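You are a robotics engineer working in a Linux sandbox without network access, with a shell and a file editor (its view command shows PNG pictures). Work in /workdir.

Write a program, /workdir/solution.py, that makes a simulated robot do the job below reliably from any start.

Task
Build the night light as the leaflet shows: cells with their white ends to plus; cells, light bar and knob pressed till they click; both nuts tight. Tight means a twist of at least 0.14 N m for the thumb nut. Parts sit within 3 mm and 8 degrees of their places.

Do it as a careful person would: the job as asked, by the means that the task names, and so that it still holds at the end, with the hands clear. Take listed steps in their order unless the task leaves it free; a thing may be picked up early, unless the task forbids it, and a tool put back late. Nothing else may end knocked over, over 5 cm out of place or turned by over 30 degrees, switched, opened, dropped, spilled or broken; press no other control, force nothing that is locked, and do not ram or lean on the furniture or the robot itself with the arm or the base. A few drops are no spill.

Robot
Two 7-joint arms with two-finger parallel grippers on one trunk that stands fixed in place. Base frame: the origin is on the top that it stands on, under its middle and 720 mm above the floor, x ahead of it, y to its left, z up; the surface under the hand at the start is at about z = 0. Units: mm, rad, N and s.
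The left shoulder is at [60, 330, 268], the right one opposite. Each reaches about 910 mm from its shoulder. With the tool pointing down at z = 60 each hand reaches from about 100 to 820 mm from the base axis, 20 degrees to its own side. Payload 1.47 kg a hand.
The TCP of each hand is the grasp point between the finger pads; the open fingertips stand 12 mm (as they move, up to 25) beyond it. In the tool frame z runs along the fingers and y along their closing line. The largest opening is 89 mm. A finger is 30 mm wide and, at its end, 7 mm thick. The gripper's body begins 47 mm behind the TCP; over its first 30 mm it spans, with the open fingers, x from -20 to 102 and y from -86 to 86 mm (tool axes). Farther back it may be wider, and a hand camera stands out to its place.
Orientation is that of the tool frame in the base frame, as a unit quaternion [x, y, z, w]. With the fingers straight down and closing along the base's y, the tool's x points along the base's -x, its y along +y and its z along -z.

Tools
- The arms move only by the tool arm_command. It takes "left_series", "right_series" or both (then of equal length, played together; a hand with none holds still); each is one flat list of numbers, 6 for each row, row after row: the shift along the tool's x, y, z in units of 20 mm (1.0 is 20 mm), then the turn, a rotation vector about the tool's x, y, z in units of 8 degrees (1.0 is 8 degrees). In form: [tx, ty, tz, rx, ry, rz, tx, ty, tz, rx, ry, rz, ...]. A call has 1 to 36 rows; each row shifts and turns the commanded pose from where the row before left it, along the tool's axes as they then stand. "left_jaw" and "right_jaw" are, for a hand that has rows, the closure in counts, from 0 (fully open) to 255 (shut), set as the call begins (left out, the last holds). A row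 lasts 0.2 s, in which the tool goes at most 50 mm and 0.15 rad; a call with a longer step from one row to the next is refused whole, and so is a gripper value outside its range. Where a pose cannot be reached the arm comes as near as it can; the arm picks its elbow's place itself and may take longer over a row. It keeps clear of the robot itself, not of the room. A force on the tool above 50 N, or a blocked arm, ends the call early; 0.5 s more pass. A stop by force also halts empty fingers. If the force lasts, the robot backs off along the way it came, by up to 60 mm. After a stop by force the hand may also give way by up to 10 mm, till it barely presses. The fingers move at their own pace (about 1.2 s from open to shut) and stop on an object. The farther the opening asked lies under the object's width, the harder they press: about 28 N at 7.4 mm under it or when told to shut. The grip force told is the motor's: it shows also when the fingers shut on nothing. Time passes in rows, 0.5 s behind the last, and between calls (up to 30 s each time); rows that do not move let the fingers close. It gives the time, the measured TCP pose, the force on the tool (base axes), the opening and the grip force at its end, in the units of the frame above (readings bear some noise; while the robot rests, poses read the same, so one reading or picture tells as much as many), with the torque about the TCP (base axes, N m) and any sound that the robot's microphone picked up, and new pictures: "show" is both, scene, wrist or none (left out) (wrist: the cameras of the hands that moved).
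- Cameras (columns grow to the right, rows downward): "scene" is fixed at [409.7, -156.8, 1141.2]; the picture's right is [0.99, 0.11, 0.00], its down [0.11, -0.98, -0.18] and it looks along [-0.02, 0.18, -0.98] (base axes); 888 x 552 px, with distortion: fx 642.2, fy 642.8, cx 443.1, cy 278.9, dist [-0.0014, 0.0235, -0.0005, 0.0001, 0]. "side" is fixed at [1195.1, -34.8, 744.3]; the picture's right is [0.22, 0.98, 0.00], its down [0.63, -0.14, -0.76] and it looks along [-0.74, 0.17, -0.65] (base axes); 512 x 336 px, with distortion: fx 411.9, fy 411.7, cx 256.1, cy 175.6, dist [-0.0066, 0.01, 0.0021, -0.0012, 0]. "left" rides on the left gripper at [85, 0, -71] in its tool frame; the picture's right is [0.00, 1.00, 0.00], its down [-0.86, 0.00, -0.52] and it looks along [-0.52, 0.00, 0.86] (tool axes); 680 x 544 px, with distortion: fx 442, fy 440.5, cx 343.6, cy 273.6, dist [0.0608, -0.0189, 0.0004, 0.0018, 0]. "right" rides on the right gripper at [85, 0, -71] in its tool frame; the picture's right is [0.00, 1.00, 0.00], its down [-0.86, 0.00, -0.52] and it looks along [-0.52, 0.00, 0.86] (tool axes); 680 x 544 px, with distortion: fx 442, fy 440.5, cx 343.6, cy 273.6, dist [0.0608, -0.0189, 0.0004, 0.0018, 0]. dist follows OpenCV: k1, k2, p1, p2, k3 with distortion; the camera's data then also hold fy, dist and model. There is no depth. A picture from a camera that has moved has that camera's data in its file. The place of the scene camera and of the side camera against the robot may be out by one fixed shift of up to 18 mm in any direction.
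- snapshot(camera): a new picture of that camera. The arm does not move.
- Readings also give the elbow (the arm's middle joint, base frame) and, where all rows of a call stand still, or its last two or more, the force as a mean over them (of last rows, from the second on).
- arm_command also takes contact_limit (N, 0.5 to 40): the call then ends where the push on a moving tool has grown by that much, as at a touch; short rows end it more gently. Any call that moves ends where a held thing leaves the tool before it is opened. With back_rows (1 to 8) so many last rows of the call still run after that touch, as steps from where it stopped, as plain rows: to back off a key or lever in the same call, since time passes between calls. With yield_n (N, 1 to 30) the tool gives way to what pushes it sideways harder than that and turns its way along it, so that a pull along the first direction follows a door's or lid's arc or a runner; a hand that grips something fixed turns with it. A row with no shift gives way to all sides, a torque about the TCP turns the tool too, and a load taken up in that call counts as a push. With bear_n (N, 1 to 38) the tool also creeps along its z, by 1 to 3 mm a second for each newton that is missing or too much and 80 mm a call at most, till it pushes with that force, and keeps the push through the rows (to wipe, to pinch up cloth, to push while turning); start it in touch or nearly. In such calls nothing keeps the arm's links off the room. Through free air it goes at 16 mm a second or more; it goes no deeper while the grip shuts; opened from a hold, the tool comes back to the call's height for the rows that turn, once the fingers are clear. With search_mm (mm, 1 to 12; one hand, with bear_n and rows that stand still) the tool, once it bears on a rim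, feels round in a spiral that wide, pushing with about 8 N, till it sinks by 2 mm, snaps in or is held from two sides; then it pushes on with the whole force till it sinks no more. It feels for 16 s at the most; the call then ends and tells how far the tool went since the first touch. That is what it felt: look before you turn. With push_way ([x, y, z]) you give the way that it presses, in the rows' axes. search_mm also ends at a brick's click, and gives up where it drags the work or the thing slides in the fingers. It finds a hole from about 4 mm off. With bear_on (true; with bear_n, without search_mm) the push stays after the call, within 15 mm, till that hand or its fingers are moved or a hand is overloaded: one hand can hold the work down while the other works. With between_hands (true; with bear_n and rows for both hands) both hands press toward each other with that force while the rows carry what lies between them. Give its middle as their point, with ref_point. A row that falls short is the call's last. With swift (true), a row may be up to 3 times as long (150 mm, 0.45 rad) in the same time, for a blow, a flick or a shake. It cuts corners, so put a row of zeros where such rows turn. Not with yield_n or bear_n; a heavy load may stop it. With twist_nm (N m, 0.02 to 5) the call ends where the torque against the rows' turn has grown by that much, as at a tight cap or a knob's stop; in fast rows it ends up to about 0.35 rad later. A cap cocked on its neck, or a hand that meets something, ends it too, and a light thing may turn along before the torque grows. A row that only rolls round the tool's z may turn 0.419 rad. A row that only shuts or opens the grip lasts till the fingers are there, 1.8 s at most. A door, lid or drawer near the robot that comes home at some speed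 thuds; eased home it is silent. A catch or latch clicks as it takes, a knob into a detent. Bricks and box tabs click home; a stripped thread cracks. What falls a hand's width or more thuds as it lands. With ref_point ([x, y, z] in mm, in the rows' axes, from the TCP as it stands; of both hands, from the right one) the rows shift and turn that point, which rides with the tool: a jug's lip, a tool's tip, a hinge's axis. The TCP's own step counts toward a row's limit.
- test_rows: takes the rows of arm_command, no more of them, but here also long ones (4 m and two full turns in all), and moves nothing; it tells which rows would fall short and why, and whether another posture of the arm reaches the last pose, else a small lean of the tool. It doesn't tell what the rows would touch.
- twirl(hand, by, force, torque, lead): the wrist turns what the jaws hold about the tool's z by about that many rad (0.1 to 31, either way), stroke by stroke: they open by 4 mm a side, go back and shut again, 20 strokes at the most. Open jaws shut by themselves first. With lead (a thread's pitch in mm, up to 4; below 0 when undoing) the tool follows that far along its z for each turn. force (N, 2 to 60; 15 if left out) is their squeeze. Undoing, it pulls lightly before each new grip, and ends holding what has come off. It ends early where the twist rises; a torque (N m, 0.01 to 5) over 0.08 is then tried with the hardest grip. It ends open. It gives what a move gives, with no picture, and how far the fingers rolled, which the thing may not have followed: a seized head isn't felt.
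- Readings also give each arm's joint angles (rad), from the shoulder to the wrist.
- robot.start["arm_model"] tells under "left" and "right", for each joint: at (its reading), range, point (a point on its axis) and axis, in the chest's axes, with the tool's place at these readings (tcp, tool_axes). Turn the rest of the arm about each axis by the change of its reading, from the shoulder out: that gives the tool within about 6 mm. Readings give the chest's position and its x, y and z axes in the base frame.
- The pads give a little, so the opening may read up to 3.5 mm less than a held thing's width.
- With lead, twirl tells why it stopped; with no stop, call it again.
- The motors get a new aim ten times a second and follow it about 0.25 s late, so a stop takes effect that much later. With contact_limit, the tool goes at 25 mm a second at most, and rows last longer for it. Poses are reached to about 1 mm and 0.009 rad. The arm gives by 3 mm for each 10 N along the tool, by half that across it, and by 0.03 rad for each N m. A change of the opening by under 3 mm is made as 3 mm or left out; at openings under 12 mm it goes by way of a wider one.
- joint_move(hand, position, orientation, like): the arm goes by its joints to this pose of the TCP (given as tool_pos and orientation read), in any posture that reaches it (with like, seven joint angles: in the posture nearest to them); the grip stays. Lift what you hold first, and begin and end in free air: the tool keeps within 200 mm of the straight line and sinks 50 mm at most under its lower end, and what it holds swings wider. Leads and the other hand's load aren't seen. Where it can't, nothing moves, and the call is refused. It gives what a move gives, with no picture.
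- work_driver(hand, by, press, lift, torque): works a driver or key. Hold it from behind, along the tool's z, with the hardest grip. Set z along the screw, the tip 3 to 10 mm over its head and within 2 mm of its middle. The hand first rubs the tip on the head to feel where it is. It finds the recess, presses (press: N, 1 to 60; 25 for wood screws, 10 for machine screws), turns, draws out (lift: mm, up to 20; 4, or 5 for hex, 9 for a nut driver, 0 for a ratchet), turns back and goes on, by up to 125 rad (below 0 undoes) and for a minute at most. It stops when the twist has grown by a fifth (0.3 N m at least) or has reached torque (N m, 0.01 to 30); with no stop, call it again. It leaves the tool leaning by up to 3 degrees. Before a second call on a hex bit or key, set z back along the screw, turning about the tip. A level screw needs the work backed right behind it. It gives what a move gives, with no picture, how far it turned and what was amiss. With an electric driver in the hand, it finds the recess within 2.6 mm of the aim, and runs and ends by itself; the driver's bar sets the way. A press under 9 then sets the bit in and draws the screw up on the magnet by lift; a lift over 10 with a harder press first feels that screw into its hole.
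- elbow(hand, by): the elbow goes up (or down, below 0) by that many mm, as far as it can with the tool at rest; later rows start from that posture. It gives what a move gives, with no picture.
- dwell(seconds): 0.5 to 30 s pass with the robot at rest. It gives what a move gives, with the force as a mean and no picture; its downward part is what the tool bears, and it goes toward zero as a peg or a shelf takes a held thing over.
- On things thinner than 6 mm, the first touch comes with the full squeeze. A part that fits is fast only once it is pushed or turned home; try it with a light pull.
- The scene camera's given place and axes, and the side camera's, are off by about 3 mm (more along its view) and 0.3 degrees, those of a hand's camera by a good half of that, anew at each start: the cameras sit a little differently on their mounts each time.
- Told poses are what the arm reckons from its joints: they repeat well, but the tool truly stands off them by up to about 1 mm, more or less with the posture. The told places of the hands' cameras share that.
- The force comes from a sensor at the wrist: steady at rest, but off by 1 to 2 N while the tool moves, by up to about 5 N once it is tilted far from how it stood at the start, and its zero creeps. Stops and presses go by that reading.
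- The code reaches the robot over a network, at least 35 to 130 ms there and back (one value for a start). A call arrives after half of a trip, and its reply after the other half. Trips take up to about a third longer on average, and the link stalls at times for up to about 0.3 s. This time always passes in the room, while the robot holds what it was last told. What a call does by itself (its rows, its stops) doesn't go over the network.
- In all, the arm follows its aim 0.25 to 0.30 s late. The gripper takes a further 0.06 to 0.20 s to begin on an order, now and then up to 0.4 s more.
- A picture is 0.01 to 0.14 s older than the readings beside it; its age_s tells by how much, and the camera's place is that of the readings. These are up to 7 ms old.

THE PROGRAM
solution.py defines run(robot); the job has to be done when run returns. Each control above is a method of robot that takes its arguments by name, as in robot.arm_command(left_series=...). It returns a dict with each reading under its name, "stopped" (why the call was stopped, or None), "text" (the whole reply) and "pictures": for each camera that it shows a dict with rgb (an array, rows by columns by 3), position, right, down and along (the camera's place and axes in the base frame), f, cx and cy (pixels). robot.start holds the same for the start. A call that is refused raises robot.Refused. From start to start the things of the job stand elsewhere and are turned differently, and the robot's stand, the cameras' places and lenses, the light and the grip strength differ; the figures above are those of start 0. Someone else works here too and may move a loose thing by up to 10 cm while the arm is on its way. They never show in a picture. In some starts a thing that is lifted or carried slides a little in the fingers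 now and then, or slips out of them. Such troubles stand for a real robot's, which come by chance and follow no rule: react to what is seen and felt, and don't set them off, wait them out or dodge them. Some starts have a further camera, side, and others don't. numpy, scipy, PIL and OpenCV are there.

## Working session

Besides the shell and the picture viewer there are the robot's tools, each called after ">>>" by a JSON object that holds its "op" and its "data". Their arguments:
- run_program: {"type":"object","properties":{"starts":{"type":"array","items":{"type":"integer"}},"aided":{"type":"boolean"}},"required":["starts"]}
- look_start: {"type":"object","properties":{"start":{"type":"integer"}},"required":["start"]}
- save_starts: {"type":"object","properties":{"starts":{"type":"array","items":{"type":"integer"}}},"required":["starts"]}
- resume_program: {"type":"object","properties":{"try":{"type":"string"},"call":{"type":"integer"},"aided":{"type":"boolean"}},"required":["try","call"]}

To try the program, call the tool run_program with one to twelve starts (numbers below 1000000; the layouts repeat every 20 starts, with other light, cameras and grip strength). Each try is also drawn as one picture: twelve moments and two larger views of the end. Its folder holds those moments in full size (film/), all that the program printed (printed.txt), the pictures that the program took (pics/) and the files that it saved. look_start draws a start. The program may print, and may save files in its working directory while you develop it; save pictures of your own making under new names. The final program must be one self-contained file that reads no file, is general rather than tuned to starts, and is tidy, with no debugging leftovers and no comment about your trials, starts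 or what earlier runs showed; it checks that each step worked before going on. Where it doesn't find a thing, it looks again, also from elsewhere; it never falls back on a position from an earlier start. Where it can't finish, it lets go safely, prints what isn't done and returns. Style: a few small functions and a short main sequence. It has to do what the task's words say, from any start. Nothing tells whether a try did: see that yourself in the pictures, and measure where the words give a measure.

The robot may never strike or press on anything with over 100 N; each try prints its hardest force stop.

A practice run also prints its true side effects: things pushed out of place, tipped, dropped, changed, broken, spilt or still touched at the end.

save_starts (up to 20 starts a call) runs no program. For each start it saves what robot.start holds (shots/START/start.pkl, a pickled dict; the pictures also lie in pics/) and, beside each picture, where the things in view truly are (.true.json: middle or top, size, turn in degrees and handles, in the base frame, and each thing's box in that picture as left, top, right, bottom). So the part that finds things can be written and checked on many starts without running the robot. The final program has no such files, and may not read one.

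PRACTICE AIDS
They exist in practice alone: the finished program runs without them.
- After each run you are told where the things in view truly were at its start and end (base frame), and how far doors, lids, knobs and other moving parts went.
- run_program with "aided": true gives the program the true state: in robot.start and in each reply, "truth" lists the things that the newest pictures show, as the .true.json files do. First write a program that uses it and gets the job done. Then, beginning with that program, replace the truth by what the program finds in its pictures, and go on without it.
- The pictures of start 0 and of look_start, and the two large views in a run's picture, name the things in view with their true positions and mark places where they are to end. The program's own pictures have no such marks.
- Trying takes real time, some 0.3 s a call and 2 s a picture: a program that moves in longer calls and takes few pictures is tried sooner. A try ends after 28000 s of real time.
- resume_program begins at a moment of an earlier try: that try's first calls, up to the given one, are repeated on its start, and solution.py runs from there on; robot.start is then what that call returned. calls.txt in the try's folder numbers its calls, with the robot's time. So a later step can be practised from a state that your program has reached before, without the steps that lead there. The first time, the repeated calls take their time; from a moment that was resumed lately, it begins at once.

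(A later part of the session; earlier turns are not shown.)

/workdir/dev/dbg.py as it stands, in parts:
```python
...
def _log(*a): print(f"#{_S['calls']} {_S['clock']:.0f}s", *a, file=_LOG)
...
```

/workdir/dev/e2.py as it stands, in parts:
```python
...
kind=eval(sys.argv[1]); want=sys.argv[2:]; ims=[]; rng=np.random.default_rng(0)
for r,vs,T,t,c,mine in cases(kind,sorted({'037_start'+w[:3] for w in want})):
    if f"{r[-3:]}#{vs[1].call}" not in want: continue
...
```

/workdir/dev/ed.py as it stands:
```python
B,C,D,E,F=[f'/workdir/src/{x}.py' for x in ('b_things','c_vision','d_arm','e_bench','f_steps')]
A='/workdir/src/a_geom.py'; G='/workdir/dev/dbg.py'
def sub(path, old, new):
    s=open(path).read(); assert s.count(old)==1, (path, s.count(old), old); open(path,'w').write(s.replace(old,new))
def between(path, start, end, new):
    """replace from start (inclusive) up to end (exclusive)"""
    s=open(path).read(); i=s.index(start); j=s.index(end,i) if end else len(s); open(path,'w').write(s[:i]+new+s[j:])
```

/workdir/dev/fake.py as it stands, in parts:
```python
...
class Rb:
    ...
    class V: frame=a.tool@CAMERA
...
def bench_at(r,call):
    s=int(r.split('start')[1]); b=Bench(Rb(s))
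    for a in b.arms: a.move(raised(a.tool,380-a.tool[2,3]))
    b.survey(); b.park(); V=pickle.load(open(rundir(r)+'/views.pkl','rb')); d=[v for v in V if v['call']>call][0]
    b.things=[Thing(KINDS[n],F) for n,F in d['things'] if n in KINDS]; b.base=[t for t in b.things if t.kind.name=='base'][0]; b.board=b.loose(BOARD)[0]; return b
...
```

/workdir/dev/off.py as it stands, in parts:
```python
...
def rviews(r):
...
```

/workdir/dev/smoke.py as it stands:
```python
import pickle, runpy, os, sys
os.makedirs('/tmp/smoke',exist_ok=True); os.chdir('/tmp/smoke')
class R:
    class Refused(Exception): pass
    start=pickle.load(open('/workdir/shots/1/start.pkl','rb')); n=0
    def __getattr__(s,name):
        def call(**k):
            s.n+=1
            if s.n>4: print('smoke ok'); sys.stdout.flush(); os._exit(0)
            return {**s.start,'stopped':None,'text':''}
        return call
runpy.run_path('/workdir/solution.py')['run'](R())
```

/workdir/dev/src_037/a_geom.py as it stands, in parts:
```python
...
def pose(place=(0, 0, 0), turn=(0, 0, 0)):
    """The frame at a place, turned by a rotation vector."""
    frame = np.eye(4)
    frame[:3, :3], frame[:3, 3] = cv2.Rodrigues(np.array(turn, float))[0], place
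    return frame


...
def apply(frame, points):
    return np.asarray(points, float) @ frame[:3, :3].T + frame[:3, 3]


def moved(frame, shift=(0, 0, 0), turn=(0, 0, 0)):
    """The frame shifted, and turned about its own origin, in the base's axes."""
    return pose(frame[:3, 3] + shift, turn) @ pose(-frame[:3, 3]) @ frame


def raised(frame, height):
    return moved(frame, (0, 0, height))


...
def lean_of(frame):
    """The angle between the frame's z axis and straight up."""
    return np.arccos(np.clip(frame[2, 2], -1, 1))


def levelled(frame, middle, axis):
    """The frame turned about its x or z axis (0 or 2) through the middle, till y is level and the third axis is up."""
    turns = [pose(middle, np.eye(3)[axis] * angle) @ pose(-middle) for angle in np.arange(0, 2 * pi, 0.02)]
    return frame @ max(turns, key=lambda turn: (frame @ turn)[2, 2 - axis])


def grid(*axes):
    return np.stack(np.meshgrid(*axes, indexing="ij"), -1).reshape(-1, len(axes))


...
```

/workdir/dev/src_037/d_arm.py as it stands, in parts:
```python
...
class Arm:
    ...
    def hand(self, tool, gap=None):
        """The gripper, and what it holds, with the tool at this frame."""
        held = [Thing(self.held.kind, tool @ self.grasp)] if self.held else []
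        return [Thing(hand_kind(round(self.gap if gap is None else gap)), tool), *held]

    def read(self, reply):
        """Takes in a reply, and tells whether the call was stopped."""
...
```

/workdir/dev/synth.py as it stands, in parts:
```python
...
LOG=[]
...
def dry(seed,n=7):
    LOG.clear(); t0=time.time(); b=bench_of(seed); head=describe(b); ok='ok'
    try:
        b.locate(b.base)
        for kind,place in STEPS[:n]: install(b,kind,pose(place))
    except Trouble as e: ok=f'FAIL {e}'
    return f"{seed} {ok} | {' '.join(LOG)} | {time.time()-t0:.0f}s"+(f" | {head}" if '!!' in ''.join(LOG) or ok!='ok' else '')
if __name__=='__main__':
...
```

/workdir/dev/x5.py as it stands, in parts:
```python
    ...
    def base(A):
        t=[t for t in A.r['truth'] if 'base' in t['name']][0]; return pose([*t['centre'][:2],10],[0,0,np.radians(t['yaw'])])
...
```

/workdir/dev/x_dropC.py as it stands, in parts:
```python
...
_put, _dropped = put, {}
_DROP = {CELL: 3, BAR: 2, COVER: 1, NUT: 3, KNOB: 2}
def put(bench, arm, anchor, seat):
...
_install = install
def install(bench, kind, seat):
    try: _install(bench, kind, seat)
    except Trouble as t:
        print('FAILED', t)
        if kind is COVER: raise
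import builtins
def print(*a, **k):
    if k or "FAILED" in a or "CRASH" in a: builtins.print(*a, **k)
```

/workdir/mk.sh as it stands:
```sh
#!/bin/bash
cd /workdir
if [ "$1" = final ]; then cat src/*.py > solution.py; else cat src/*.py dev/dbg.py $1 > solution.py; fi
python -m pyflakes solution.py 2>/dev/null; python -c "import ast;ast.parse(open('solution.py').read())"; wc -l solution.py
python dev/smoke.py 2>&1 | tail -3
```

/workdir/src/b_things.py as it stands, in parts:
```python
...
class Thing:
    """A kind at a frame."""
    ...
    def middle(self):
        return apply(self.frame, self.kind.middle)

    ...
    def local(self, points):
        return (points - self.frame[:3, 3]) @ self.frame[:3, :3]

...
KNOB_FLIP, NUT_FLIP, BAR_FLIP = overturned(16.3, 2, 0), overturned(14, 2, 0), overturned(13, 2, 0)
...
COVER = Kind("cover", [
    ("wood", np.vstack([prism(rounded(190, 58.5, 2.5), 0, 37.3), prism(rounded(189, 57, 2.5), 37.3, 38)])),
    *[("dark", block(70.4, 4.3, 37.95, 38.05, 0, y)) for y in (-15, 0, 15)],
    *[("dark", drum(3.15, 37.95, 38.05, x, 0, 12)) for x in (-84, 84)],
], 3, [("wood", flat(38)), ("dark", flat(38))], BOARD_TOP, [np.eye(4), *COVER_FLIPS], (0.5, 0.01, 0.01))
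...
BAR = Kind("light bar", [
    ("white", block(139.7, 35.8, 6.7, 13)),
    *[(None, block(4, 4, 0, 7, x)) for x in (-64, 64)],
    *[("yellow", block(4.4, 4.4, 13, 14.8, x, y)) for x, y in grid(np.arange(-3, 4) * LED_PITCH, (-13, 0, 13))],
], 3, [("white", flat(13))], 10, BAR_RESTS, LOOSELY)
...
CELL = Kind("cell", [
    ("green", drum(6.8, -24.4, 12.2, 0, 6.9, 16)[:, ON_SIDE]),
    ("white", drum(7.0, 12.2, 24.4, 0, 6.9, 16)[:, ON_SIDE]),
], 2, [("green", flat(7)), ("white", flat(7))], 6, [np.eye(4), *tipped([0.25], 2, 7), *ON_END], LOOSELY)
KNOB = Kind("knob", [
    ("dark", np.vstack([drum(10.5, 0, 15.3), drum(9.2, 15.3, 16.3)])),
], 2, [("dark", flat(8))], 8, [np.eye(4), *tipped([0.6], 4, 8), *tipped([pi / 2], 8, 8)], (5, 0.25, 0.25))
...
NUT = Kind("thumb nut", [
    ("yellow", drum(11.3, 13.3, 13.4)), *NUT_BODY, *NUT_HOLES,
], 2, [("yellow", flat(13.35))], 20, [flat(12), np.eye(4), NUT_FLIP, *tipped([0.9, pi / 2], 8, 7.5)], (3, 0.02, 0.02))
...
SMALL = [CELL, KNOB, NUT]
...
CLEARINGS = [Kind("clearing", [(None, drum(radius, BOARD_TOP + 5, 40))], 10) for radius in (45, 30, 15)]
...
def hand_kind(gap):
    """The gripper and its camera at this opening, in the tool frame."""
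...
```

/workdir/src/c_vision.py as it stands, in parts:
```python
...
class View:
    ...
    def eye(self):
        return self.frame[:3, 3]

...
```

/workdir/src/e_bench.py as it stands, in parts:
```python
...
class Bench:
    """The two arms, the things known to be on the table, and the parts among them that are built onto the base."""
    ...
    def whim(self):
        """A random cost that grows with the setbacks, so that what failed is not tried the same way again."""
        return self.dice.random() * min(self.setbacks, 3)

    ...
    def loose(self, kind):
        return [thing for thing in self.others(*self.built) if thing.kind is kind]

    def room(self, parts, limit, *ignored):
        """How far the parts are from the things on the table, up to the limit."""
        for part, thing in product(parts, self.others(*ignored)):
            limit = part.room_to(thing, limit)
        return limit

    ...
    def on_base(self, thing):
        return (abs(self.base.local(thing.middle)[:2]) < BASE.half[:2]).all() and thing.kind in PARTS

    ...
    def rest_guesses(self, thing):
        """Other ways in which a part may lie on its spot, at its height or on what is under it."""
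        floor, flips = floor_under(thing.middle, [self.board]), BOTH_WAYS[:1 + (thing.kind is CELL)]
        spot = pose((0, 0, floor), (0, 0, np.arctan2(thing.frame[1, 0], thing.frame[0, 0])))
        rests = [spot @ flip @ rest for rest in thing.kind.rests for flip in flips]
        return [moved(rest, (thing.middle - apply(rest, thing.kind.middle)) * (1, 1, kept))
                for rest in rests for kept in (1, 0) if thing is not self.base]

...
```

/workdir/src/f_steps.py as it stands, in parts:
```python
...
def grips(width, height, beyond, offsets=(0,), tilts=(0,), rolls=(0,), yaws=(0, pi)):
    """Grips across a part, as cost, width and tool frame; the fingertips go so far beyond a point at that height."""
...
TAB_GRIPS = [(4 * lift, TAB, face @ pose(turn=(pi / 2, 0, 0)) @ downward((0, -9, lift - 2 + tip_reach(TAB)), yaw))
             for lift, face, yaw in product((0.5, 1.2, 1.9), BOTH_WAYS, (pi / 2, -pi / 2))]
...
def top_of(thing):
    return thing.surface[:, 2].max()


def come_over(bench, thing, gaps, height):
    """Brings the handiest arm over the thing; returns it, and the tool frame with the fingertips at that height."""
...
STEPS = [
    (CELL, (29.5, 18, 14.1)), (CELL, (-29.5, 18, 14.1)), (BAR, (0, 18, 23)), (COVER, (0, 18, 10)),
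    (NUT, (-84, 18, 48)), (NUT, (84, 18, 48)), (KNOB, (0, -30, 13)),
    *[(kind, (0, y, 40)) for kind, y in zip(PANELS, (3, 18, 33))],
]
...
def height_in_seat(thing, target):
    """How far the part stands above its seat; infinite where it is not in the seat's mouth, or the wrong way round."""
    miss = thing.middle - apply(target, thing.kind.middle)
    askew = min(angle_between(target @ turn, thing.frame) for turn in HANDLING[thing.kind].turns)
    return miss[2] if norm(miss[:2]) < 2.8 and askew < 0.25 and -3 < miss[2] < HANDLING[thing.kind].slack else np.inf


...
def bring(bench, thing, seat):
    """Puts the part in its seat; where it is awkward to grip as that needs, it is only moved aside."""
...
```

```bash
cd /workdir/dev; cat > e3.py <<'EOF'
import fake, off
from fake import *
real_refit=Bench.refit
import synth
from synth import LOG
for w in sys.argv[1:]:
    s,c=w.split('#'); r='037_start'+s; c=int(c); V=rviews(r); i=[v.call for v in V].index(c); b=bench_at(r,c)
    b.built=[t for t in b.things if t.kind is CELL and b.on_base(t)]; bar=b.loose(BAR)[0]
    real_refit(b,bar,V[i-1:i+1],b.rest_guesses(bar)); LOG.clear(); t0=time.time(); out=[]
    for n in range(4):
        out.append(f"{b.base.local(bar.middle).round()} l{np.degrees(lean_of(bar.frame)):.0f}")
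        try: bring(b,bar,pose(STEPS[2][1]))
        except Trouble as e: out.append(str(e)); break
        out.append(' '.join(LOG))
        if height_in_seat(bar,b.base.frame@pose(STEPS[2][1]))<9: break
        if 'SHOVE1' in LOG:
            U=pose((0,0,10),(0,0,np.arctan2(bar.frame[1,0],bar.frame[0,0])))@(BAR_FLIP if bar.frame[2,2]<.7 else np.eye(4)); bar.frame=moved(U,(bar.middle-apply(U,BAR.middle))*(1,1,0))
        LOG.clear()
    print(w,' | '.join(out),f'{time.time()-t0:.0f}s',flush=True)
EOF
python e3.py 102#400 103#301 105#425 & python e3.py 106#530 112#495 101#671 111#508; wait
```

```text
106#530 [-24.  84.   6.] l180 | SHOVE1 | [-74.  74.   7.] l180 | lig:l6 lig:r0 3s
102#400 [-17. -84.   6.] l179 | lig:r7 lig:l0 3s
103#301 [ 9. 64. 12.] l165 | SHOVE1 | [80. 78.  5.] l180 | SHOVE1 | [80. 78.  5.] l180 | SHOVE1 | [80. 78.  5.] l180 | SHOVE1 2s
112#495 [ 3. 44. 16.] l55 | SHOVE1 | [74. 74.  6.] l180 | SHOVE1 | [74. 74.  6.] l180 | SHOVE1 | [74. 74.  6.] l180 | SHOVE1 5s
105#425 [35. 61. 12.] l161 | SHOVE1 | [65. 81.  6.] l180 | SHOVE1 | [65. 81.  6.] l180 | SHOVE1 | [65. 81.  6.] l180 | SHOVE1 2s
101#671 [ -5. -17.  19.] l24 | no grip was found for the light bar 12s
111#508 [-79. -77.  12.] l172 | lig:l7 lig:r0 3s
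```

```bash
cd /workdir; awk '/^def drag/,/^def press/' dev/final_033.py | head -24; grep -n "def room_to" -A8 dev/final_033.py | head -3
```

```text
def drag(bench, panel):
    """Slides a fallen panel under the fingertips to where they can get at its tab."""
    arm, tool = come_over(bench, panel, (0, 0), panel.middle[2] + 2)

    def frees_tab(shift):
        way = [Thing(part.kind, moved(part.frame, shift * share + (0, 0, 3)))
               for share in (0.25, 0.5, 0.75, 1) for part in (panel, *arm.hand(tool))]
        hands = [Thing(hand_kind(TAB + 13), way[-2].frame @ grip) for _, _, grip in TAB_GRIPS[:4]]
        return bench.room(way, 1, panel) >= 1 and any(bench.room([hand], 7, panel) >= 7 for hand in hands)

    shifts = sorted(grid(*[np.arange(-120, 121, 15)] * 2, [0]), key=lambda shift: norm(shift) + 20 * bench.whim())
    shift = next(filter(frees_tab, shifts), None)
    if shift is not None and arm.touch((0, 0, (tool - arm.tool)[2, 3] - 5)):
        arm.push(8)
        arm.move(moved(arm.aim, shift), 4)
        arm.push(0)
        panel.frame = moved(panel.frame, shift)
    arm.move(raised(arm.aim, 45))
    return shift is not None


def press(bench, thing):
176:    def room_to(self, other, limit):
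177-        """How far it is from another thing, up to the limit (below 0 where they overlap)."""
178-        if norm(self.middle - other.middle) < self.kind.radius + other.kind.radius + limit:
```

```bash
cd /workdir; PYTHONPATH=dev python - <<'EOF'
from ed import *
between(F,'def drag(bench, part):','    shift = next(filter(frees','''def can_be_gripped(bench, part, frame):
    """Whether the fingers would have room round a small part at this frame, at a bar's end or at a panel's tab."""
    if part.kind in SMALL:
        return bench.room([Thing(CLEARINGS[1], pose((*apply(frame, part.kind.middle)[:2], 4)))], 7, part) >= 7
    if part.kind is BAR:
        frame = levelled(frame, (0, 0, 9.9), 0)
    options = grips(35.8, 9.9, 4, (55, -55)) if part.kind is BAR else TAB_GRIPS[:4]
    return any(bench.room([Thing(hand_kind(width + 19), frame @ grip)], 1.5, part) >= 1.5 for _, width, grip in options)


def drag(bench, part):
    """Slides the part under the fingertips to where it can be gripped. Tells whether there is such a place."""
    arm, tool = come_over(bench, part, (0, 0), top_of(part) if part.kind in SMALL else part.middle[2] + 2)

    def frees(shift):
        way = [Thing(thing.kind, moved(thing.frame, shift * share + (0, 0, 3)))
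               for share in np.linspace(1, 0.1, 10) for thing in (part, *arm.hand(tool))]
        return norm(shift) > 15 and can_be_gripped(bench, part, way[0].frame) and bench.room(way, 1, part) >= least

    least = min(1, bench.room([Thing(part.kind, raised(part.frame, 3))], 2, part) - 1)
    shifts = sorted(grid(*[np.arange(-120, 121, 10)] * 2, [0]), key=lambda shift: norm(shift) + 20 * bench.whim())
''')
EOF
awk 'length>120{print FILENAME": "FNR}' src/*.py; cd dev; python e3.py 102#400 103#301 105#425 & python e3.py 106#530 112#495 101#671 111#508; wait
```

```text
102#400 [-17. -84.   6.] l179 | lig:r7 lig:l0 3sTraceback (most recent call last):
  File "/workdir/dev/e3.py", line 12, in <module>
    try: bring(b,bar,pose(STEPS[2][1]))
         ~~~~~^^^^^^^^^^^^^^^^^^^^^^^^^
  File "all", line 1575, in bring
  File "all", line 1562, in move_aside
  File "/workdir/dev/synth.py", line 51, in k_shove
    r=_sh(b,t); LOG.append(f'SHOVE{int(r)}'); return r
  File "all", line 1484, in drag
  File "all", line 1480, in frees
  File "all", line 1468, in can_be_gripped
  File "all", line 72, in levelled
TypeError: bad operand type for unary -: 'tuple'
Traceback (most recent call last):
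  File "/workdir/dev/e3.py", line 12, in <module>
    try: bring(b,bar,pose(STEPS[2][1]))
         ~~~~~^^^^^^^^^^^^^^^^^^^^^^^^^
  File "all", line 1575, in bring
  File "all", line 1562, in move_aside
  File "/workdir/dev/synth.py", line 51, in k_shove
    r=_sh(b,t); LOG.append(f'SHOVE{int(r)}'); return r
  File "all", line 1484, in drag
  File "all", line 1480, in frees
  File "all", line 1468, in can_be_gripped
  File "all", line 72, in levelled
TypeError: bad operand type for unary -: 'tuple'
```

```bash
cd /workdir; PYTHONPATH=dev python - <<'EOF'
from ed import *
sub(F,'''    if part.kind is BAR:
        frame = levelled(frame, (0, 0, 9.9), 0)
    options = grips(35.8, 9.9, 4, (55, -55))''','''    options = grips(35.8, 9.9, 6, (55, -55))''')
sub(F,'''        return norm(shift) > 15 and can_be_gripped(bench, part, way[0].frame) and bench.room(way, 1, part) >= least

''','''        return can_be_gripped(bench, part, moved(level, shift + (0, 0, 3))) and bench.room(way, 1, part) >= least

    level = levelled(part.frame, BAR.middle, 0) if part.kind is BAR else part.frame
''')
sub(F,'''    shifts = sorted(grid(*[np.arange(-120, 121, 10)] * 2, [0]), key=lambda shift: norm(shift) + 20 * bench.whim())
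    shift = next(filter(frees, shifts), None)
''','''    shifts = [shift for shift in grid(*[np.arange(-120, 121, 10)] * 2, [0]) if norm(shift) > 15]
    shift = next(filter(frees, sorted(shifts, key=lambda shift: norm(shift) + 20 * bench.whim())), None)
''')
EOF
awk 'length>120{print FILENAME": "FNR}' src/*.py; cd dev; python e3.py 102#400 103#301 105#425 & python e3.py 106#530 112#495 101#671 111#508; wait
```

```text
106#530 [-24.  84.   6.] l180 | SHOVE1 | [-64.  84.   7.] l180 | lig:l6 lig:r0 3s
102#400 [-17. -84.   6.] l179 | lig:r7 lig:l0 3s
112#495 [ 3. 44. 16.] l55 | SHOVE1 | [53. 44.  6.] l180 | the light bar is out of reach 6s
103#301 [ 9. 64. 12.] l165 | SHOVE1 | [52. 64.  5.] l180 | SHOVE1 | [59. 85.  5.] l180 | lig:l7 lig:r0 5s
105#425 [35. 61. 12.] l161 | SHOVE1 | [35. 81.  6.] l180 | lig:r12 lig:l0 3s
101#671 [ -5. -17.  19.] l24 | SHOVE1 | [-45. -17.   8.] l0 | lig:l9 > | [-251.  140.    8.] l0 | lig:l0 16s
111#508 [-79. -77.  12.] l172 | lig:l7 lig:r0 3s
```

```bash
cd /workdir; python - <<'EOF'
s=open('dev/x_dropC.py').read()
s=s.replace("_DROP = {CELL: 3, BAR: 2, COVER: 1, NUT: 3, KNOB: 2}","_DROP = {CELL: 1, BAR: 4, COVER: 1, NUT: 4, KNOB: 2}")
s=s.replace('''    try: _install(bench, kind, seat)
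    except Trouble as t:
''','''    try:
        try: _install(bench, kind, seat)
        except Trouble:
            if bench.setbacks > 5: raise
            _log('!!! TROUBLE out of attempts'); _install(bench, kind, seat)
    except Trouble as t:
''').replace("if kind is COVER: raise","if kind in (COVER, BAR): raise")
open('dev/x_dropC.py','w').write(s)
EOF
cat > sumr.sh <<'EOF'
#!/bin/bash
# one line of troubles per start of a run
for d in runs/$1_start*; do echo "== ${d##*start}: $(grep -E 'TROUBLE|DONE|dragged|Traceback' $d/log.txt | sed -E 's/ [0-9]+s !!! TROUBLE//; s/ [0-9]+s === DONE/ OK/; s/ \([0-9]+ cpu\)//; s/ [0-9]+s dragged/ drag/; s/DRILL dropped (.*) at.*/v \1/; s/the //g; s/light //; s/thumb //' | awk '{c=$1; $1=""; if ($0!=p) printf "%s%s;", c, $0; else printf "+"; p=$0}')"; done
EOF
chmod +x sumr.sh; ./mk.sh dev/x_dropC.py
```

```text
1759 solution.py
smoke ok
```

>>> {"op": "run_program", "data": {"starts": [113,114,115,116,117,118,119,121,122,123,125,126], "aided": true}}

```text
start 113: the program ran to its end; ended at 4629 s after 2359 calls; force stops 0; side effects: none; picture: runs/038_start113/film.png
truly, at the start (base frame, mm): slotted cover middle [343.0, 81.0, 29.0], turned 45.0 degrees; forest panel middle [626.0, 88.0, 38.0], turned 45.0 degrees; mountain panel middle [566.0, 148.0, 52.0], turned 45.0 degrees; sun panel middle [505.0, 210.0, 68.0], turned 45.0 degrees; battery cell middle [161.0, -218.0, 7.0], turned 79.0 degrees; battery cell middle [317.0, -152.0, 17.0], turned 2.0 degrees; light bar middle [506.0, -129.0, 12.0], turned 85.0 degrees; thumb nut middle [209.0, -131.0, 29.0], turned 45.0 degrees; thumb nut middle [255.0, -85.0, 29.0], turned 45.0 degrees; dimmer knob middle [313.0, -288.0, 18.0], turned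 -42.0 degrees; night light leaflet middle [218.0, 236.0, 133.0], turned 51.0 degrees; night light kit board middle [417.0, 7.0, 14.0], turned 45.0 degrees; night light base middle [438.0, -14.0, 39.0], turned 45.0 degrees
truly, at the end (base frame, mm): slotted cover middle [423.0, -1.0, 39.0], turned -135.0 degrees; forest panel middle [626.0, 88.0, 38.0], turned 45.0 degrees; mountain panel middle [566.0, 148.0, 52.0], turned 45.0 degrees; sun panel middle [506.0, 209.0, 68.0], turned 45.0 degrees; battery cell middle [402.0, -22.0, 31.0], turned 45.0 degrees; battery cell middle [444.0, 19.0, 31.0], turned 46.0 degrees; light bar middle [423.0, -1.0, 40.0], turned 45.0 degrees; thumb nut middle [357.0, 57.0, 17.0], turned -43.0 degrees; thumb nut middle [420.0, 122.0, 17.0], turned -143.0 degrees; dimmer knob middle [457.0, -35.0, 31.0], turned -2.0 degrees; night light leaflet middle [218.0, 236.0, 133.0], turned 51.0 degrees
FAILED the thumb nut could not be put in its place

start 114: the program ran to its end; ended at 2349 s after 1197 calls; force stops 0; side effects: none; picture: runs/038_start114/film.png
truly, at the start (base frame, mm): slotted cover middle [331.0, 57.0, 29.0], turned 63.0 degrees; forest panel middle [626.0, 88.0, 38.0], turned 45.0 degrees; mountain panel middle [566.0, 148.0, 52.0], turned 45.0 degrees; sun panel middle [505.0, 210.0, 68.0], turned 45.0 degrees; battery cell middle [183.0, -212.0, 12.0], turned 25.0 degrees; battery cell middle [148.0, -199.0, 7.0], turned -4.0 degrees; light bar middle [396.0, -183.0, 17.0], turned -63.0 degrees; thumb nut middle [209.0, -131.0, 29.0], turned 45.0 degrees; thumb nut middle [255.0, -85.0, 29.0], turned 45.0 degrees; dimmer knob middle [101.0, -63.0, 11.0], turned -136.0 degrees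; night light leaflet middle [294.0, 316.0, 133.0], turned 51.0 degrees; night light kit board middle [417.0, 7.0, 14.0], turned 45.0 degrees; night light base middle [438.0, -14.0, 39.0], turned 45.0 degrees
truly, at the end (base frame, mm): slotted cover middle [426.0, -4.0, 39.0], turned 49.0 degrees; forest panel middle [626.0, 88.0, 38.0], turned 45.0 degrees; mountain panel middle [566.0, 149.0, 52.0], turned 45.0 degrees; sun panel middle [506.0, 209.0, 68.0], turned 45.0 degrees; battery cell middle [445.0, 17.0, 31.0], turned 49.0 degrees; battery cell middle [406.0, -27.0, 31.0], turned 49.0 degrees; light bar middle [426.0, -4.0, 40.0], turned -131.0 degrees; thumb nut middle [482.0, 59.0, 70.0], turned -71.0 degrees; thumb nut middle [255.0, -85.0, 29.0], turned 45.0 degrees; dimmer knob middle [462.0, -36.0, 31.0], turned -21.0 degrees; night light leaflet middle [294.0, 316.0, 133.0], turned 51.0 degrees

start 115: the program ran to its end; ended at 1061 s after 642 calls; force stops 0; side effects: none; picture: runs/038_start115/film.png
truly, at the start (base frame, mm): slotted cover middle [356.0, 98.0, 29.0], turned 75.0 degrees; forest panel middle [626.0, 88.0, 38.0], turned 45.0 degrees; mountain panel middle [566.0, 148.0, 52.0], turned 45.0 degrees; sun panel middle [505.0, 210.0, 68.0], turned 45.0 degrees; battery cell middle [200.0, -216.0, 14.0], turned -149.0 degrees; battery cell middle [441.0, -225.0, 12.0], turned -25.0 degrees; light bar middle [282.0, -294.0, 7.0], turned -44.0 degrees; thumb nut middle [209.0, -131.0, 29.0], turned 45.0 degrees; thumb nut middle [255.0, -85.0, 29.0], turned 45.0 degrees; dimmer knob middle [209.0, 38.0, 13.0], turned -39.0 degrees; night light leaflet middle [218.0, 235.0, 133.0], turned 46.0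 degrees; night light base middle [438.0, -14.0, 39.0], turned 45.0 degrees; night light kit board middle [417.0, 7.0, 14.0], turned 45.0 degrees
truly, at the end (base frame, mm): slotted cover middle [354.0, 99.0, 29.0], turned 74.0 degrees; forest panel middle [626.0, 88.0, 38.0], turned 45.0 degrees; mountain panel middle [566.0, 148.0, 52.0], turned 45.0 degrees; sun panel middle [506.0, 209.0, 68.0], turned 45.0 degrees; battery cell middle [406.0, -23.0, 31.0], turned 45.0 degrees; battery cell middle [448.0, 19.0, 31.0], turned 44.0 degrees; light bar middle [368.0, 5.0, 35.0], turned -110.0 degrees; thumb nut middle [209.0, -131.0, 29.0], turned 45.0 degrees; thumb nut middle [255.0, -85.0, 29.0], turned 45.0 degrees; dimmer knob middle [208.0, 38.0, 13.0], turned -38.0 degrees; night light leaflet middle [218.0, 235.0, 133.0], turned 46.0 degrees
FAILED the light bar could not be put in its place

start 116: the program ran to its end; ended at 2127 s after 1086 calls; force stops 0; side effects: none; picture: runs/038_start116/film.png
truly, at the start (base frame, mm): slotted cover middle [325.0, 99.0, 29.0], turned -126.0 degrees; forest panel middle [661.0, 124.0, 38.0], turned 45.0 degrees; mountain panel middle [601.0, 184.0, 52.0], turned 45.0 degrees; sun panel middle [540.0, 245.0, 68.0], turned 45.0 degrees; battery cell middle [193.0, -170.0, 7.0], turned -106.0 degrees; battery cell middle [610.0, 95.0, 17.0], turned -48.0 degrees; light bar middle [342.0, -199.0, 20.0], turned -112.0 degrees; thumb nut middle [244.0, -95.0, 29.0], turned 45.0 degrees; thumb nut middle [290.0, -49.0, 29.0], turned 45.0 degrees; dimmer knob middle [276.0, -122.0, 18.0], turned 124.0 degrees; night light leaflet middle [279.0, 298.0, 133.0], turned 46.0 degrees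; night light kit board middle [453.0, 42.0, 14.0], turned 45.0 degrees; night light base middle [474.0, 21.0, 39.0], turned 45.0 degrees
truly, at the end (base frame, mm): slotted cover middle [460.0, 34.0, 39.0], turned -135.0 degrees; forest panel middle [661.0, 124.0, 38.0], turned 45.0 degrees; mountain panel middle [601.0, 185.0, 52.0], turned 45.0 degrees; sun panel middle [541.0, 244.0, 68.0], turned 45.0 degrees; battery cell middle [440.0, 13.0, 31.0], turned 44.0 degrees; battery cell middle [481.0, 54.0, 31.0], turned 44.0 degrees; light bar middle [461.0, 34.0, 40.0], turned -135.0 degrees; thumb nut middle [421.0, 52.0, 17.0], turned 137.0 degrees; thumb nut middle [290.0, -49.0, 29.0], turned 45.0 degrees; dimmer knob middle [495.0, 0.0, 31.0], turned 11.0 degrees; night light leaflet middle [279.0, 298.0, 133.0], turned 46.0 degrees
FAILED the thumb nut could not be put in its place

start 117: the program ran to its end; ended at 799 s after 427 calls; force stops 0; side effects: none; picture: runs/038_start117/film.png
truly, at the start (base frame, mm): slotted cover middle [337.0, 61.0, 29.0], turned -148.0 degrees; forest panel middle [626.0, 88.0, 38.0], turned 45.0 degrees; mountain panel middle [566.0, 148.0, 52.0], turned 45.0 degrees; sun panel middle [505.0, 210.0, 68.0], turned 45.0 degrees; battery cell middle [215.0, -311.0, 7.0], turned -3.0 degrees; battery cell middle [462.0, -157.0, 17.0], turned 135.0 degrees; light bar middle [417.0, -225.0, 12.0], turned 80.0 degrees; thumb nut middle [209.0, -131.0, 29.0], turned 45.0 degrees; thumb nut middle [255.0, -85.0, 29.0], turned 45.0 degrees; dimmer knob middle [277.0, -152.0, 18.0], turned 64.0 degrees; night light base middle [438.0, -14.0, 39.0], turned 45.0 degrees; night light kit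 board middle [417.0, 7.0, 14.0], turned 45.0 degrees; night light leaflet middle [272.0, 295.0, 133.0], turned 42.0 degrees
truly, at the end (base frame, mm): slotted cover middle [335.0, 64.0, 29.0], turned -145.0 degrees; forest panel middle [626.0, 88.0, 38.0], turned 45.0 degrees; mountain panel middle [566.0, 148.0, 52.0], turned 45.0 degrees; sun panel middle [505.0, 210.0, 68.0], turned 45.0 degrees; battery cell middle [406.0, -21.0, 31.0], turned 45.0 degrees; battery cell middle [447.0, 21.0, 31.0], turned 45.0 degrees; light bar middle [392.0, 42.0, 17.0], turned 39.0 degrees; thumb nut middle [209.0, -131.0, 29.0], turned 45.0 degrees; thumb nut middle [255.0, -85.0, 29.0], turned 45.0 degrees; dimmer knob middle [277.0, -152.0, 18.0], turned 64.0 degrees; night light leaflet middle [272.0, 295.0, 133.0], turned 42.0 degrees
FAILED the light bar could not be put in its place

start 118: the program ran to its end; ended at 1921 s after 994 calls; force stops 0; side effects: none; picture: runs/038_start118/film.png
truly, at the start (base frame, mm): slotted cover middle [385.0, 100.0, 29.0], turned 90.0 degrees; forest panel middle [580.0, 305.0, 38.0], turned 90.0 degrees; mountain panel middle [495.0, 305.0, 52.0], turned 90.0 degrees; sun panel middle [409.0, 305.0, 68.0], turned 90.0 degrees; battery cell middle [508.0, -222.0, 12.0], turned -92.0 degrees; battery cell middle [568.0, -135.0, 17.0], turned -137.0 degrees; light bar middle [669.0, 111.0, 12.0], turned 113.0 degrees; thumb nut middle [440.0, -145.0, 29.0], turned 90.0 degrees; thumb nut middle [440.0, -80.0, 29.0], turned 90.0 degrees; dimmer knob middle [663.0, -4.0, 8.0], turned 106.0 degrees; night light kit board middle [490.0, 100.0, 14.0], turned 90.0 degrees; night light base middle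 [520.0, 100.0, 39.0], turned 90.0 degrees; night light leaflet middle [166.0, 7.0, 133.0], turned 92.0 degrees
truly, at the end (base frame, mm): slotted cover middle [500.0, 98.0, 39.0], turned 90.0 degrees; forest panel middle [580.0, 305.0, 38.0], turned 90.0 degrees; mountain panel middle [495.0, 305.0, 52.0], turned 90.0 degrees; sun panel middle [409.0, 305.0, 68.0], turned 90.0 degrees; battery cell middle [501.0, 69.0, 31.0], turned 90.0 degrees; battery cell middle [500.0, 128.0, 31.0], turned 90.0 degrees; light bar middle [501.0, 99.0, 40.0], turned 90.0 degrees; thumb nut middle [500.0, 183.0, 70.0], turned 142.0 degrees; thumb nut middle [440.0, -80.0, 29.0], turned 90.0 degrees; dimmer knob middle [549.0, 99.0, 31.0], turned 91.0 degrees

start 119: the program ran to its end; ended at 4274 s after 2078 calls; force stops 0; side effects: none; picture: runs/038_start119/film.png
truly, at the start (base frame, mm): slotted cover middle [382.0, 75.0, 29.0], turned 67.0 degrees; forest panel middle [580.0, 305.0, 38.0], turned 90.0 degrees; mountain panel middle [495.0, 305.0, 52.0], turned 90.0 degrees; sun panel middle [408.0, 305.0, 68.0], turned 90.0 degrees; battery cell middle [536.0, -238.0, 7.0], turned -1.0 degrees; battery cell middle [356.0, -122.0, 17.0], turned 80.0 degrees; light bar middle [584.0, -152.0, 20.0], turned -25.0 degrees; thumb nut middle [440.0, -145.0, 29.0], turned 90.0 degrees; thumb nut middle [440.0, -80.0, 29.0], turned 90.0 degrees; dimmer knob middle [640.0, -56.0, 18.0], turned -38.0 degrees; night light leaflet middle [190.0, 43.0, 133.0], turned 86.0 degrees; night light base middle [520.0, 100.0, 39.0], turned 90.0 degrees; night light kit board middle [490.0, 100.0, 14.0], turned 90.0 degrees
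truly, at the end (base frame, mm): slotted cover middle [487.0, 108.0, 39.0], turned 88.0 degrees; forest panel middle [580.0, 305.0, 38.0], turned 90.0 degrees; mountain panel middle [495.0, 305.0, 52.0], turned 90.0 degrees; sun panel middle [410.0, 305.0, 68.0], turned 90.0 degrees; battery cell middle [487.0, 78.0, 31.0], turned 89.0 degrees; battery cell middle [489.0, 137.0, 31.0], turned 89.0 degrees; light bar middle [488.0, 108.0, 40.0], turned -92.0 degrees; thumb nut middle [433.0, -28.0, 17.0], turned 134.0 degrees; thumb nut middle [527.0, 129.0, 27.0], turned 23.0 degrees; dimmer knob middle [536.0, 106.0, 31.0], turned -46.0 degrees
FAILED the thumb nut could not be put in its place

start 121: the program ran to its end; ended at 2123 s after 986 calls; force stops 0; side effects: none; picture: runs/038_start121/film.png
truly, at the start (base frame, mm): slotted cover middle [413.0, 87.0, 29.0], turned -100.0 degrees; forest panel middle [580.0, 305.0, 38.0], turned 90.0 degrees; mountain panel middle [495.0, 305.0, 52.0], turned 90.0 degrees; sun panel middle [408.0, 305.0, 68.0], turned 90.0 degrees; battery cell middle [477.0, -242.0, 7.0], turned 126.0 degrees; battery cell middle [529.0, -143.0, 17.0], turned 178.0 degrees; light bar middle [551.0, -51.0, 21.0], turned 162.0 degrees; thumb nut middle [440.0, -145.0, 29.0], turned 90.0 degrees; thumb nut middle [440.0, -80.0, 29.0], turned 90.0 degrees; dimmer knob middle [331.0, -103.0, 18.0], turned 8.0 degrees; night light leaflet middle [172.0, -12.0, 133.0], turned 94.0 degrees; night light kit board middle [490.0, 100.0, 14.0], turned 90.0 degrees; night light base middle [520.0, 100.0, 39.0], turned 90.0 degrees
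truly, at the end (base frame, mm): slotted cover middle [358.0, 106.0, 29.0], turned -104.0 degrees; forest panel middle [580.0, 306.0, 38.0], turned 90.0 degrees; mountain panel middle [494.0, 308.0, 52.0], turned 90.0 degrees; sun panel middle [410.0, 305.0, 68.0], turned 90.0 degrees; battery cell middle [438.0, 79.0, 31.0], turned 86.0 degrees; battery cell middle [442.0, 138.0, 31.0], turned 86.0 degrees; light bar middle [463.0, 105.0, 29.0], turned 86.0 degrees; thumb nut middle [440.0, -145.0, 29.0], turned 90.0 degrees; thumb nut middle [440.0, -80.0, 29.0], turned 90.0 degrees; dimmer knob middle [331.0, -103.0, 18.0], turned 8.0 degrees
FAILED the light bar could not be put in its place

start 122: the program ran to its end; ended at 2758 s after 1823 calls; force stops 0; side effects: none; picture: runs/038_start122/film.png
truly, at the start (base frame, mm): slotted cover middle [359.0, 115.0, 29.0], turned -123.0 degrees; forest panel middle [626.0, 88.0, 38.0], turned 45.0 degrees; mountain panel middle [566.0, 148.0, 52.0], turned 45.0 degrees; sun panel middle [505.0, 210.0, 68.0], turned 45.0 degrees; battery cell middle [194.0, -252.0, 7.0], turned -152.0 degrees; battery cell middle [83.0, -167.0, 7.0], turned 137.0 degrees; light bar middle [329.0, -254.0, 20.0], turned -11.0 degrees; thumb nut middle [209.0, -131.0, 29.0], turned 45.0 degrees; thumb nut middle [255.0, -85.0, 29.0], turned 45.0 degrees; dimmer knob middle [425.0, -226.0, 12.0], turned -166.0 degrees; night light base middle [438.0, -14.0, 39.0], turned 45.0 degrees; night light kit board middle [417.0, 7.0, 14.0], turned 45.0 degrees; night light leaflet middle [257.0, 278.0, 133.0], turned 44.0 degrees
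truly, at the end (base frame, mm): slotted cover middle [428.0, -2.0, 39.0], turned -135.0 degrees; forest panel middle [626.0, 88.0, 38.0], turned 45.0 degrees; mountain panel middle [566.0, 148.0, 52.0], turned 45.0 degrees; sun panel middle [506.0, 209.0, 68.0], turned 45.0 degrees; battery cell middle [406.0, -23.0, 31.0], turned 45.0 degrees; battery cell middle [83.0, -167.0, 7.0], turned 137.0 degrees; light bar middle [427.0, -2.0, 40.0], turned -135.0 degrees; thumb nut middle [487.0, 57.0, 70.0], turned 168.0 degrees; thumb nut middle [255.0, -85.0, 29.0], turned 45.0 degrees; dimmer knob middle [461.0, -36.0, 31.0], turned 160.0 degrees; night light leaflet middle [257.0, 278.0, 133.0], turned 44.0 degrees
FAILED the cell could not be put in its place

start 123: the program ran to its end; ended at 3695 s after 1649 calls; force stops 0; side effects: none; picture: runs/038_start123/film.png
truly, at the start (base frame, mm): slotted cover middle [343.0, 81.0, 29.0], turned 45.0 degrees; forest panel middle [626.0, 88.0, 38.0], turned 45.0 degrees; mountain panel middle [566.0, 148.0, 52.0], turned 45.0 degrees; sun panel middle [505.0, 210.0, 68.0], turned 45.0 degrees; battery cell middle [177.0, -214.0, 7.0], turned 84.0 degrees; battery cell middle [161.0, -85.0, 17.0], turned -24.0 degrees; light bar middle [311.0, -249.0, 20.0], turned -137.0 degrees; thumb nut middle [209.0, -131.0, 29.0], turned 45.0 degrees; thumb nut middle [255.0, -85.0, 29.0], turned 45.0 degrees; dimmer knob middle [496.0, -132.0, 18.0], turned -64.0 degrees; night light base middle [438.0, -14.0, 39.0], turned 45.0 degrees; night light kit board middle [417.0, 7.0, 14.0], turned 45.0 degrees; night light leaflet middle [255.0, 277.0, 133.0], turned 42.0 degrees
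truly, at the end (base frame, mm): slotted cover middle [437.0, 10.0, 39.0], turned 44.0 degrees; forest panel middle [626.0, 88.0, 38.0], turned 45.0 degrees; mountain panel middle [575.0, 157.0, 52.0], turned 45.0 degrees; sun panel middle [505.0, 209.0, 68.0], turned 45.0 degrees; battery cell middle [415.0, -11.0, 31.0], turned 44.0 degrees; battery cell middle [458.0, 30.0, 31.0], turned 44.0 degrees; light bar middle [437.0, 10.0, 40.0], turned -136.0 degrees; thumb nut middle [371.0, 44.0, 17.0], turned 90.0 degrees; thumb nut middle [434.0, 101.0, 17.0], turned -80.0 degrees; dimmer knob middle [470.0, -25.0, 31.0], turned -47.0 degrees; night light leaflet middle [254.0, 277.0, 133.0], turned 42.0 degrees
FAILED the thumb nut could not be put in its place

start 125: the program ran to its end; ended at 3677 s after 1646 calls; force stops 0; side effects: none; picture: runs/038_start125/film.png
truly, at the start (base frame, mm): slotted cover middle [367.0, 35.0, 29.0], turned 106.0 degrees; forest panel middle [580.0, 205.0, 38.0], turned 90.0 degrees; mountain panel middle [495.0, 205.0, 52.0], turned 90.0 degrees; sun panel middle [410.0, 205.0, 68.0], turned 90.0 degrees; battery cell middle [527.0, -338.0, 7.0], turned -25.0 degrees; battery cell middle [380.0, -164.0, 17.0], turned -35.0 degrees; light bar middle [535.0, -162.0, 19.0], turned -169.0 degrees; thumb nut middle [440.0, -245.0, 29.0], turned 90.0 degrees; thumb nut middle [440.0, -180.0, 29.0], turned 90.0 degrees; dimmer knob middle [663.0, -213.0, 11.0], turned -98.0 degrees; night light base middle [520.0, 0.0, 39.0], turned 90.0 degrees; night light kit board middle [490.0, 0.0, 14.0], turned 90.0 degrees; night light leaflet middle [181.0, -31.0, 133.0], turned 94.0 degrees
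truly, at the end (base frame, mm): slotted cover middle [501.0, -1.0, 39.0], turned 90.0 degrees; forest panel middle [580.0, 205.0, 38.0], turned 90.0 degrees; mountain panel middle [495.0, 205.0, 52.0], turned 90.0 degrees; sun panel middle [410.0, 205.0, 68.0], turned 90.0 degrees; battery cell middle [501.0, -32.0, 31.0], turned 90.0 degrees; battery cell middle [501.0, 27.0, 31.0], turned 90.0 degrees; light bar middle [501.0, -2.0, 40.0], turned 90.0 degrees; thumb nut middle [402.0, 10.0, 17.0], turned 178.0 degrees; thumb nut middle [440.0, -180.0, 29.0], turned 90.0 degrees; dimmer knob middle [549.0, -2.0, 31.0], turned -93.0 degrees
FAILED the thumb nut could not be put in its place

start 126: the program ran to its end; ended at 4739 s after 2140 calls; force stops 0; side effects: none; picture: runs/038_start126/film.png
truly, at the start (base frame, mm): slotted cover middle [385.0, 100.0, 29.0], turned 90.0 degrees; forest panel middle [580.0, 305.0, 38.0], turned 90.0 degrees; mountain panel middle [495.0, 305.0, 52.0], turned 90.0 degrees; sun panel middle [408.0, 305.0, 68.0], turned 90.0 degrees; battery cell middle [529.0, -153.0, 17.0], turned 86.0 degrees; battery cell middle [612.0, -181.0, 17.0], turned 10.0 degrees; light bar middle [590.0, -105.0, 20.0], turned 90.0 degrees; thumb nut middle [440.0, -145.0, 29.0], turned 90.0 degrees; thumb nut middle [440.0, -80.0, 29.0], turned 90.0 degrees; dimmer knob middle [440.0, -211.0, 8.0], turned -132.0 degrees; night light kit board middle [490.0, 100.0, 14.0], turned 90.0 degrees; night light base middle [520.0, 100.0, 39.0], turned 90.0 degrees; night light leaflet middle [196.0, 67.0, 133.0], turned 88.0 degrees
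truly, at the end (base frame, mm): slotted cover middle [500.0, 95.0, 39.0], turned 91.0 degrees; forest panel middle [580.0, 305.0, 38.0], turned 90.0 degrees; mountain panel middle [495.0, 305.0, 52.0], turned 90.0 degrees; sun panel middle [410.0, 305.0, 68.0], turned 90.0 degrees; battery cell middle [499.0, 124.0, 31.0], turned 91.0 degrees; battery cell middle [501.0, 65.0, 31.0], turned 91.0 degrees; light bar middle [500.0, 95.0, 40.0], turned 92.0 degrees; thumb nut middle [387.0, 18.0, 17.0], turned -21.0 degrees; thumb nut middle [428.0, -33.0, 17.0], turned -171.0 degrees; dimmer knob middle [440.0, -211.0, 8.0], turned -132.0 degrees
FAILED the thumb nut could not be put in its place
FAILED the knob could not be put in its place
```

```bash
cd /workdir; cp -r src dev/src_038; ./sumr.sh 038
```

```text
== 113: #61 v cell;#136 OK cell;#155 v cell;#336 cell does not go in;+++#990 OK cell;#1006 v bar;+#1053 drag True;+#1122 v bar;+#1224 OK bar;#1239 v cover;#1275 OK cover;#1291 v nut;#1340 nut slipped out of fingers;++#1741 nut could not be put in its place;#1741 out of attempts;#1764 v nut;+#2084 nut slipped out of fingers;#2264 nut could not be put in its place;#2286 v knob;+#2356 OK knob;
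== 114: #25 arm found no way;+#79 v cell;#158 OK cell;#178 v cell;#232 OK cell;#247 v bar;++#352 drag True;#394 v bar;#413 bar was not caught 0.0;#430 bar slipped out of fingers;#479 OK bar;#494 v cover;#567 OK cover;#588 v nut;+++#801 OK nut;#918 v knob;+#1195 OK knob;
== 115: #46 v cell;#95 OK cell;#119 v cell;#352 cell does not go in;#409 OK cell;#456 v bar;#483 drag True;++#568 v bar;+#600 bar is out of reach;+++++#640 bar could not be put in its place;
== 116: #41 v cell;#110 OK cell;#118 cell is not where it was;#154 v cell;#229 OK cell;#248 v bar;++#368 drag True;+#394 v bar;#414 bar slipped out of fingers;#441 drag True;++++++++#615 bar could not be put in its place;#615 out of attempts;#642 drag True;+#712 OK bar;#728 v cover;#794 OK cover;#811 v nut;+#888 nut slipped out of fingers;#912 nut is not where it was;++++#984 nut could not be put in its place;#1003 v knob;+#1084 OK knob;
== 117: #61 v cell;#122 OK cell;#140 v cell;#215 OK cell;#240 v bar;#267 drag True;#285 v bar;#312 drag True;+#376 v bar;#385 bar is out of reach;+++++#425 bar could not be put in its place;
== 118: #67 v cell;#113 OK cell;#132 v cell;#204 OK cell;#226 v bar;++#322 drag True;#365 v bar;#417 OK bar;#432 v cover;#462 OK cover;#478 v nut;+#633 nut is not where it was;#713 v nut;+#892 OK nut;#915 v knob;+#992 OK knob;
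== 119: #36 v cell;#94 OK cell;#119 v cell;#310 cell does not go in;+#565 OK cell;#586 v bar;+++#718 OK bar;#735 v cover;#789 OK cover;#810 v nut;+#1014 nut slipped out of fingers;+#1288 v nut;#1288 nut could not be put in its place;#1288 out of attempts;#1305 v nut;#1341 nut was not caught 20.7;#1371 v nut;#1825 nut could not be put in its place;#1856 v knob;+#2076 OK knob;
== 121: #43 v cell;#93 OK cell;#112 v cell;#183 OK cell;#200 v bar;+#274 drag True;#279 bar is out of reach;#309 drag True;#318 something is in way;#350 drag True;+#378 bar is out of reach;#408 drag True;+#436 bar is out of reach;#466 drag True;++++#560 bar could not be put in its place;#560 out of attempts;#583 drag True;+++++#717 bar was not caught 0.0;#749 drag True;+++#828 something is in way;#851 bar was not caught 12.0;#884 drag True;++#951 something is in way;#984 drag True;#984 bar could not be put in its place;
== 122: #39 v cell;#224 cell does not go in;+++++#1211 cell could not be put in its place;#1255 OK cell;#1278 v bar;+++#1486 OK bar;#1501 v cover;#1555 OK cover;#1577 v nut;+++#1743 OK nut;#1771 v knob;+#1821 OK knob;
== 123: #37 v cell;#107 OK cell;#127 v cell;#207 OK cell;#223 v bar;+#272 drag True;#316 v bar;#343 drag True;#387 v bar;#414 drag True;+#501 OK bar;#516 v cover;#571 OK cover;#588 v nut;+++#846 nut slipped out of fingers;#1039 nut could not be put in its place;#1039 out of attempts;#1064 v nut;#1130 nut slipped out of fingers;#1144 nut is not where it was;#1171 v nut;++#1326 nut slipped out of fingers;+#1517 nut could not be put in its place;#1536 v knob;+#1647 OK knob;
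== 125: #38 v cell;#80 cell slipped out of fingers;+#177 OK cell;#197 v cell;#276 OK cell;#296 v bar;++#352 drag True;#366 bar slipped out of fingers;#387 v bar;#437 OK bar;#453 v cover;#486 OK cover;#506 v nut;+#1020 nut could not be put in its place;#1020 out of attempts;#1140 nut slipped out of fingers;+++++#1518 nut could not be put in its place;#1565 v knob;+#1644 OK knob;
== 126: #65 v cell;#142 OK cell;#182 v cell;#252 OK cell;#268 v bar;#285 bar was not caught 36.0;+#329 v bar;+#376 drag True;#417 v bar;#483 OK bar;#498 v cover;#552 OK cover;#568 v nut;#1072 nut could not be put in its place;#1072 out of attempts;#1093 v nut;#1563 nut could not be put in its place;#1673 knob was not found;+++++#2138 knob could not be put in its place;
```

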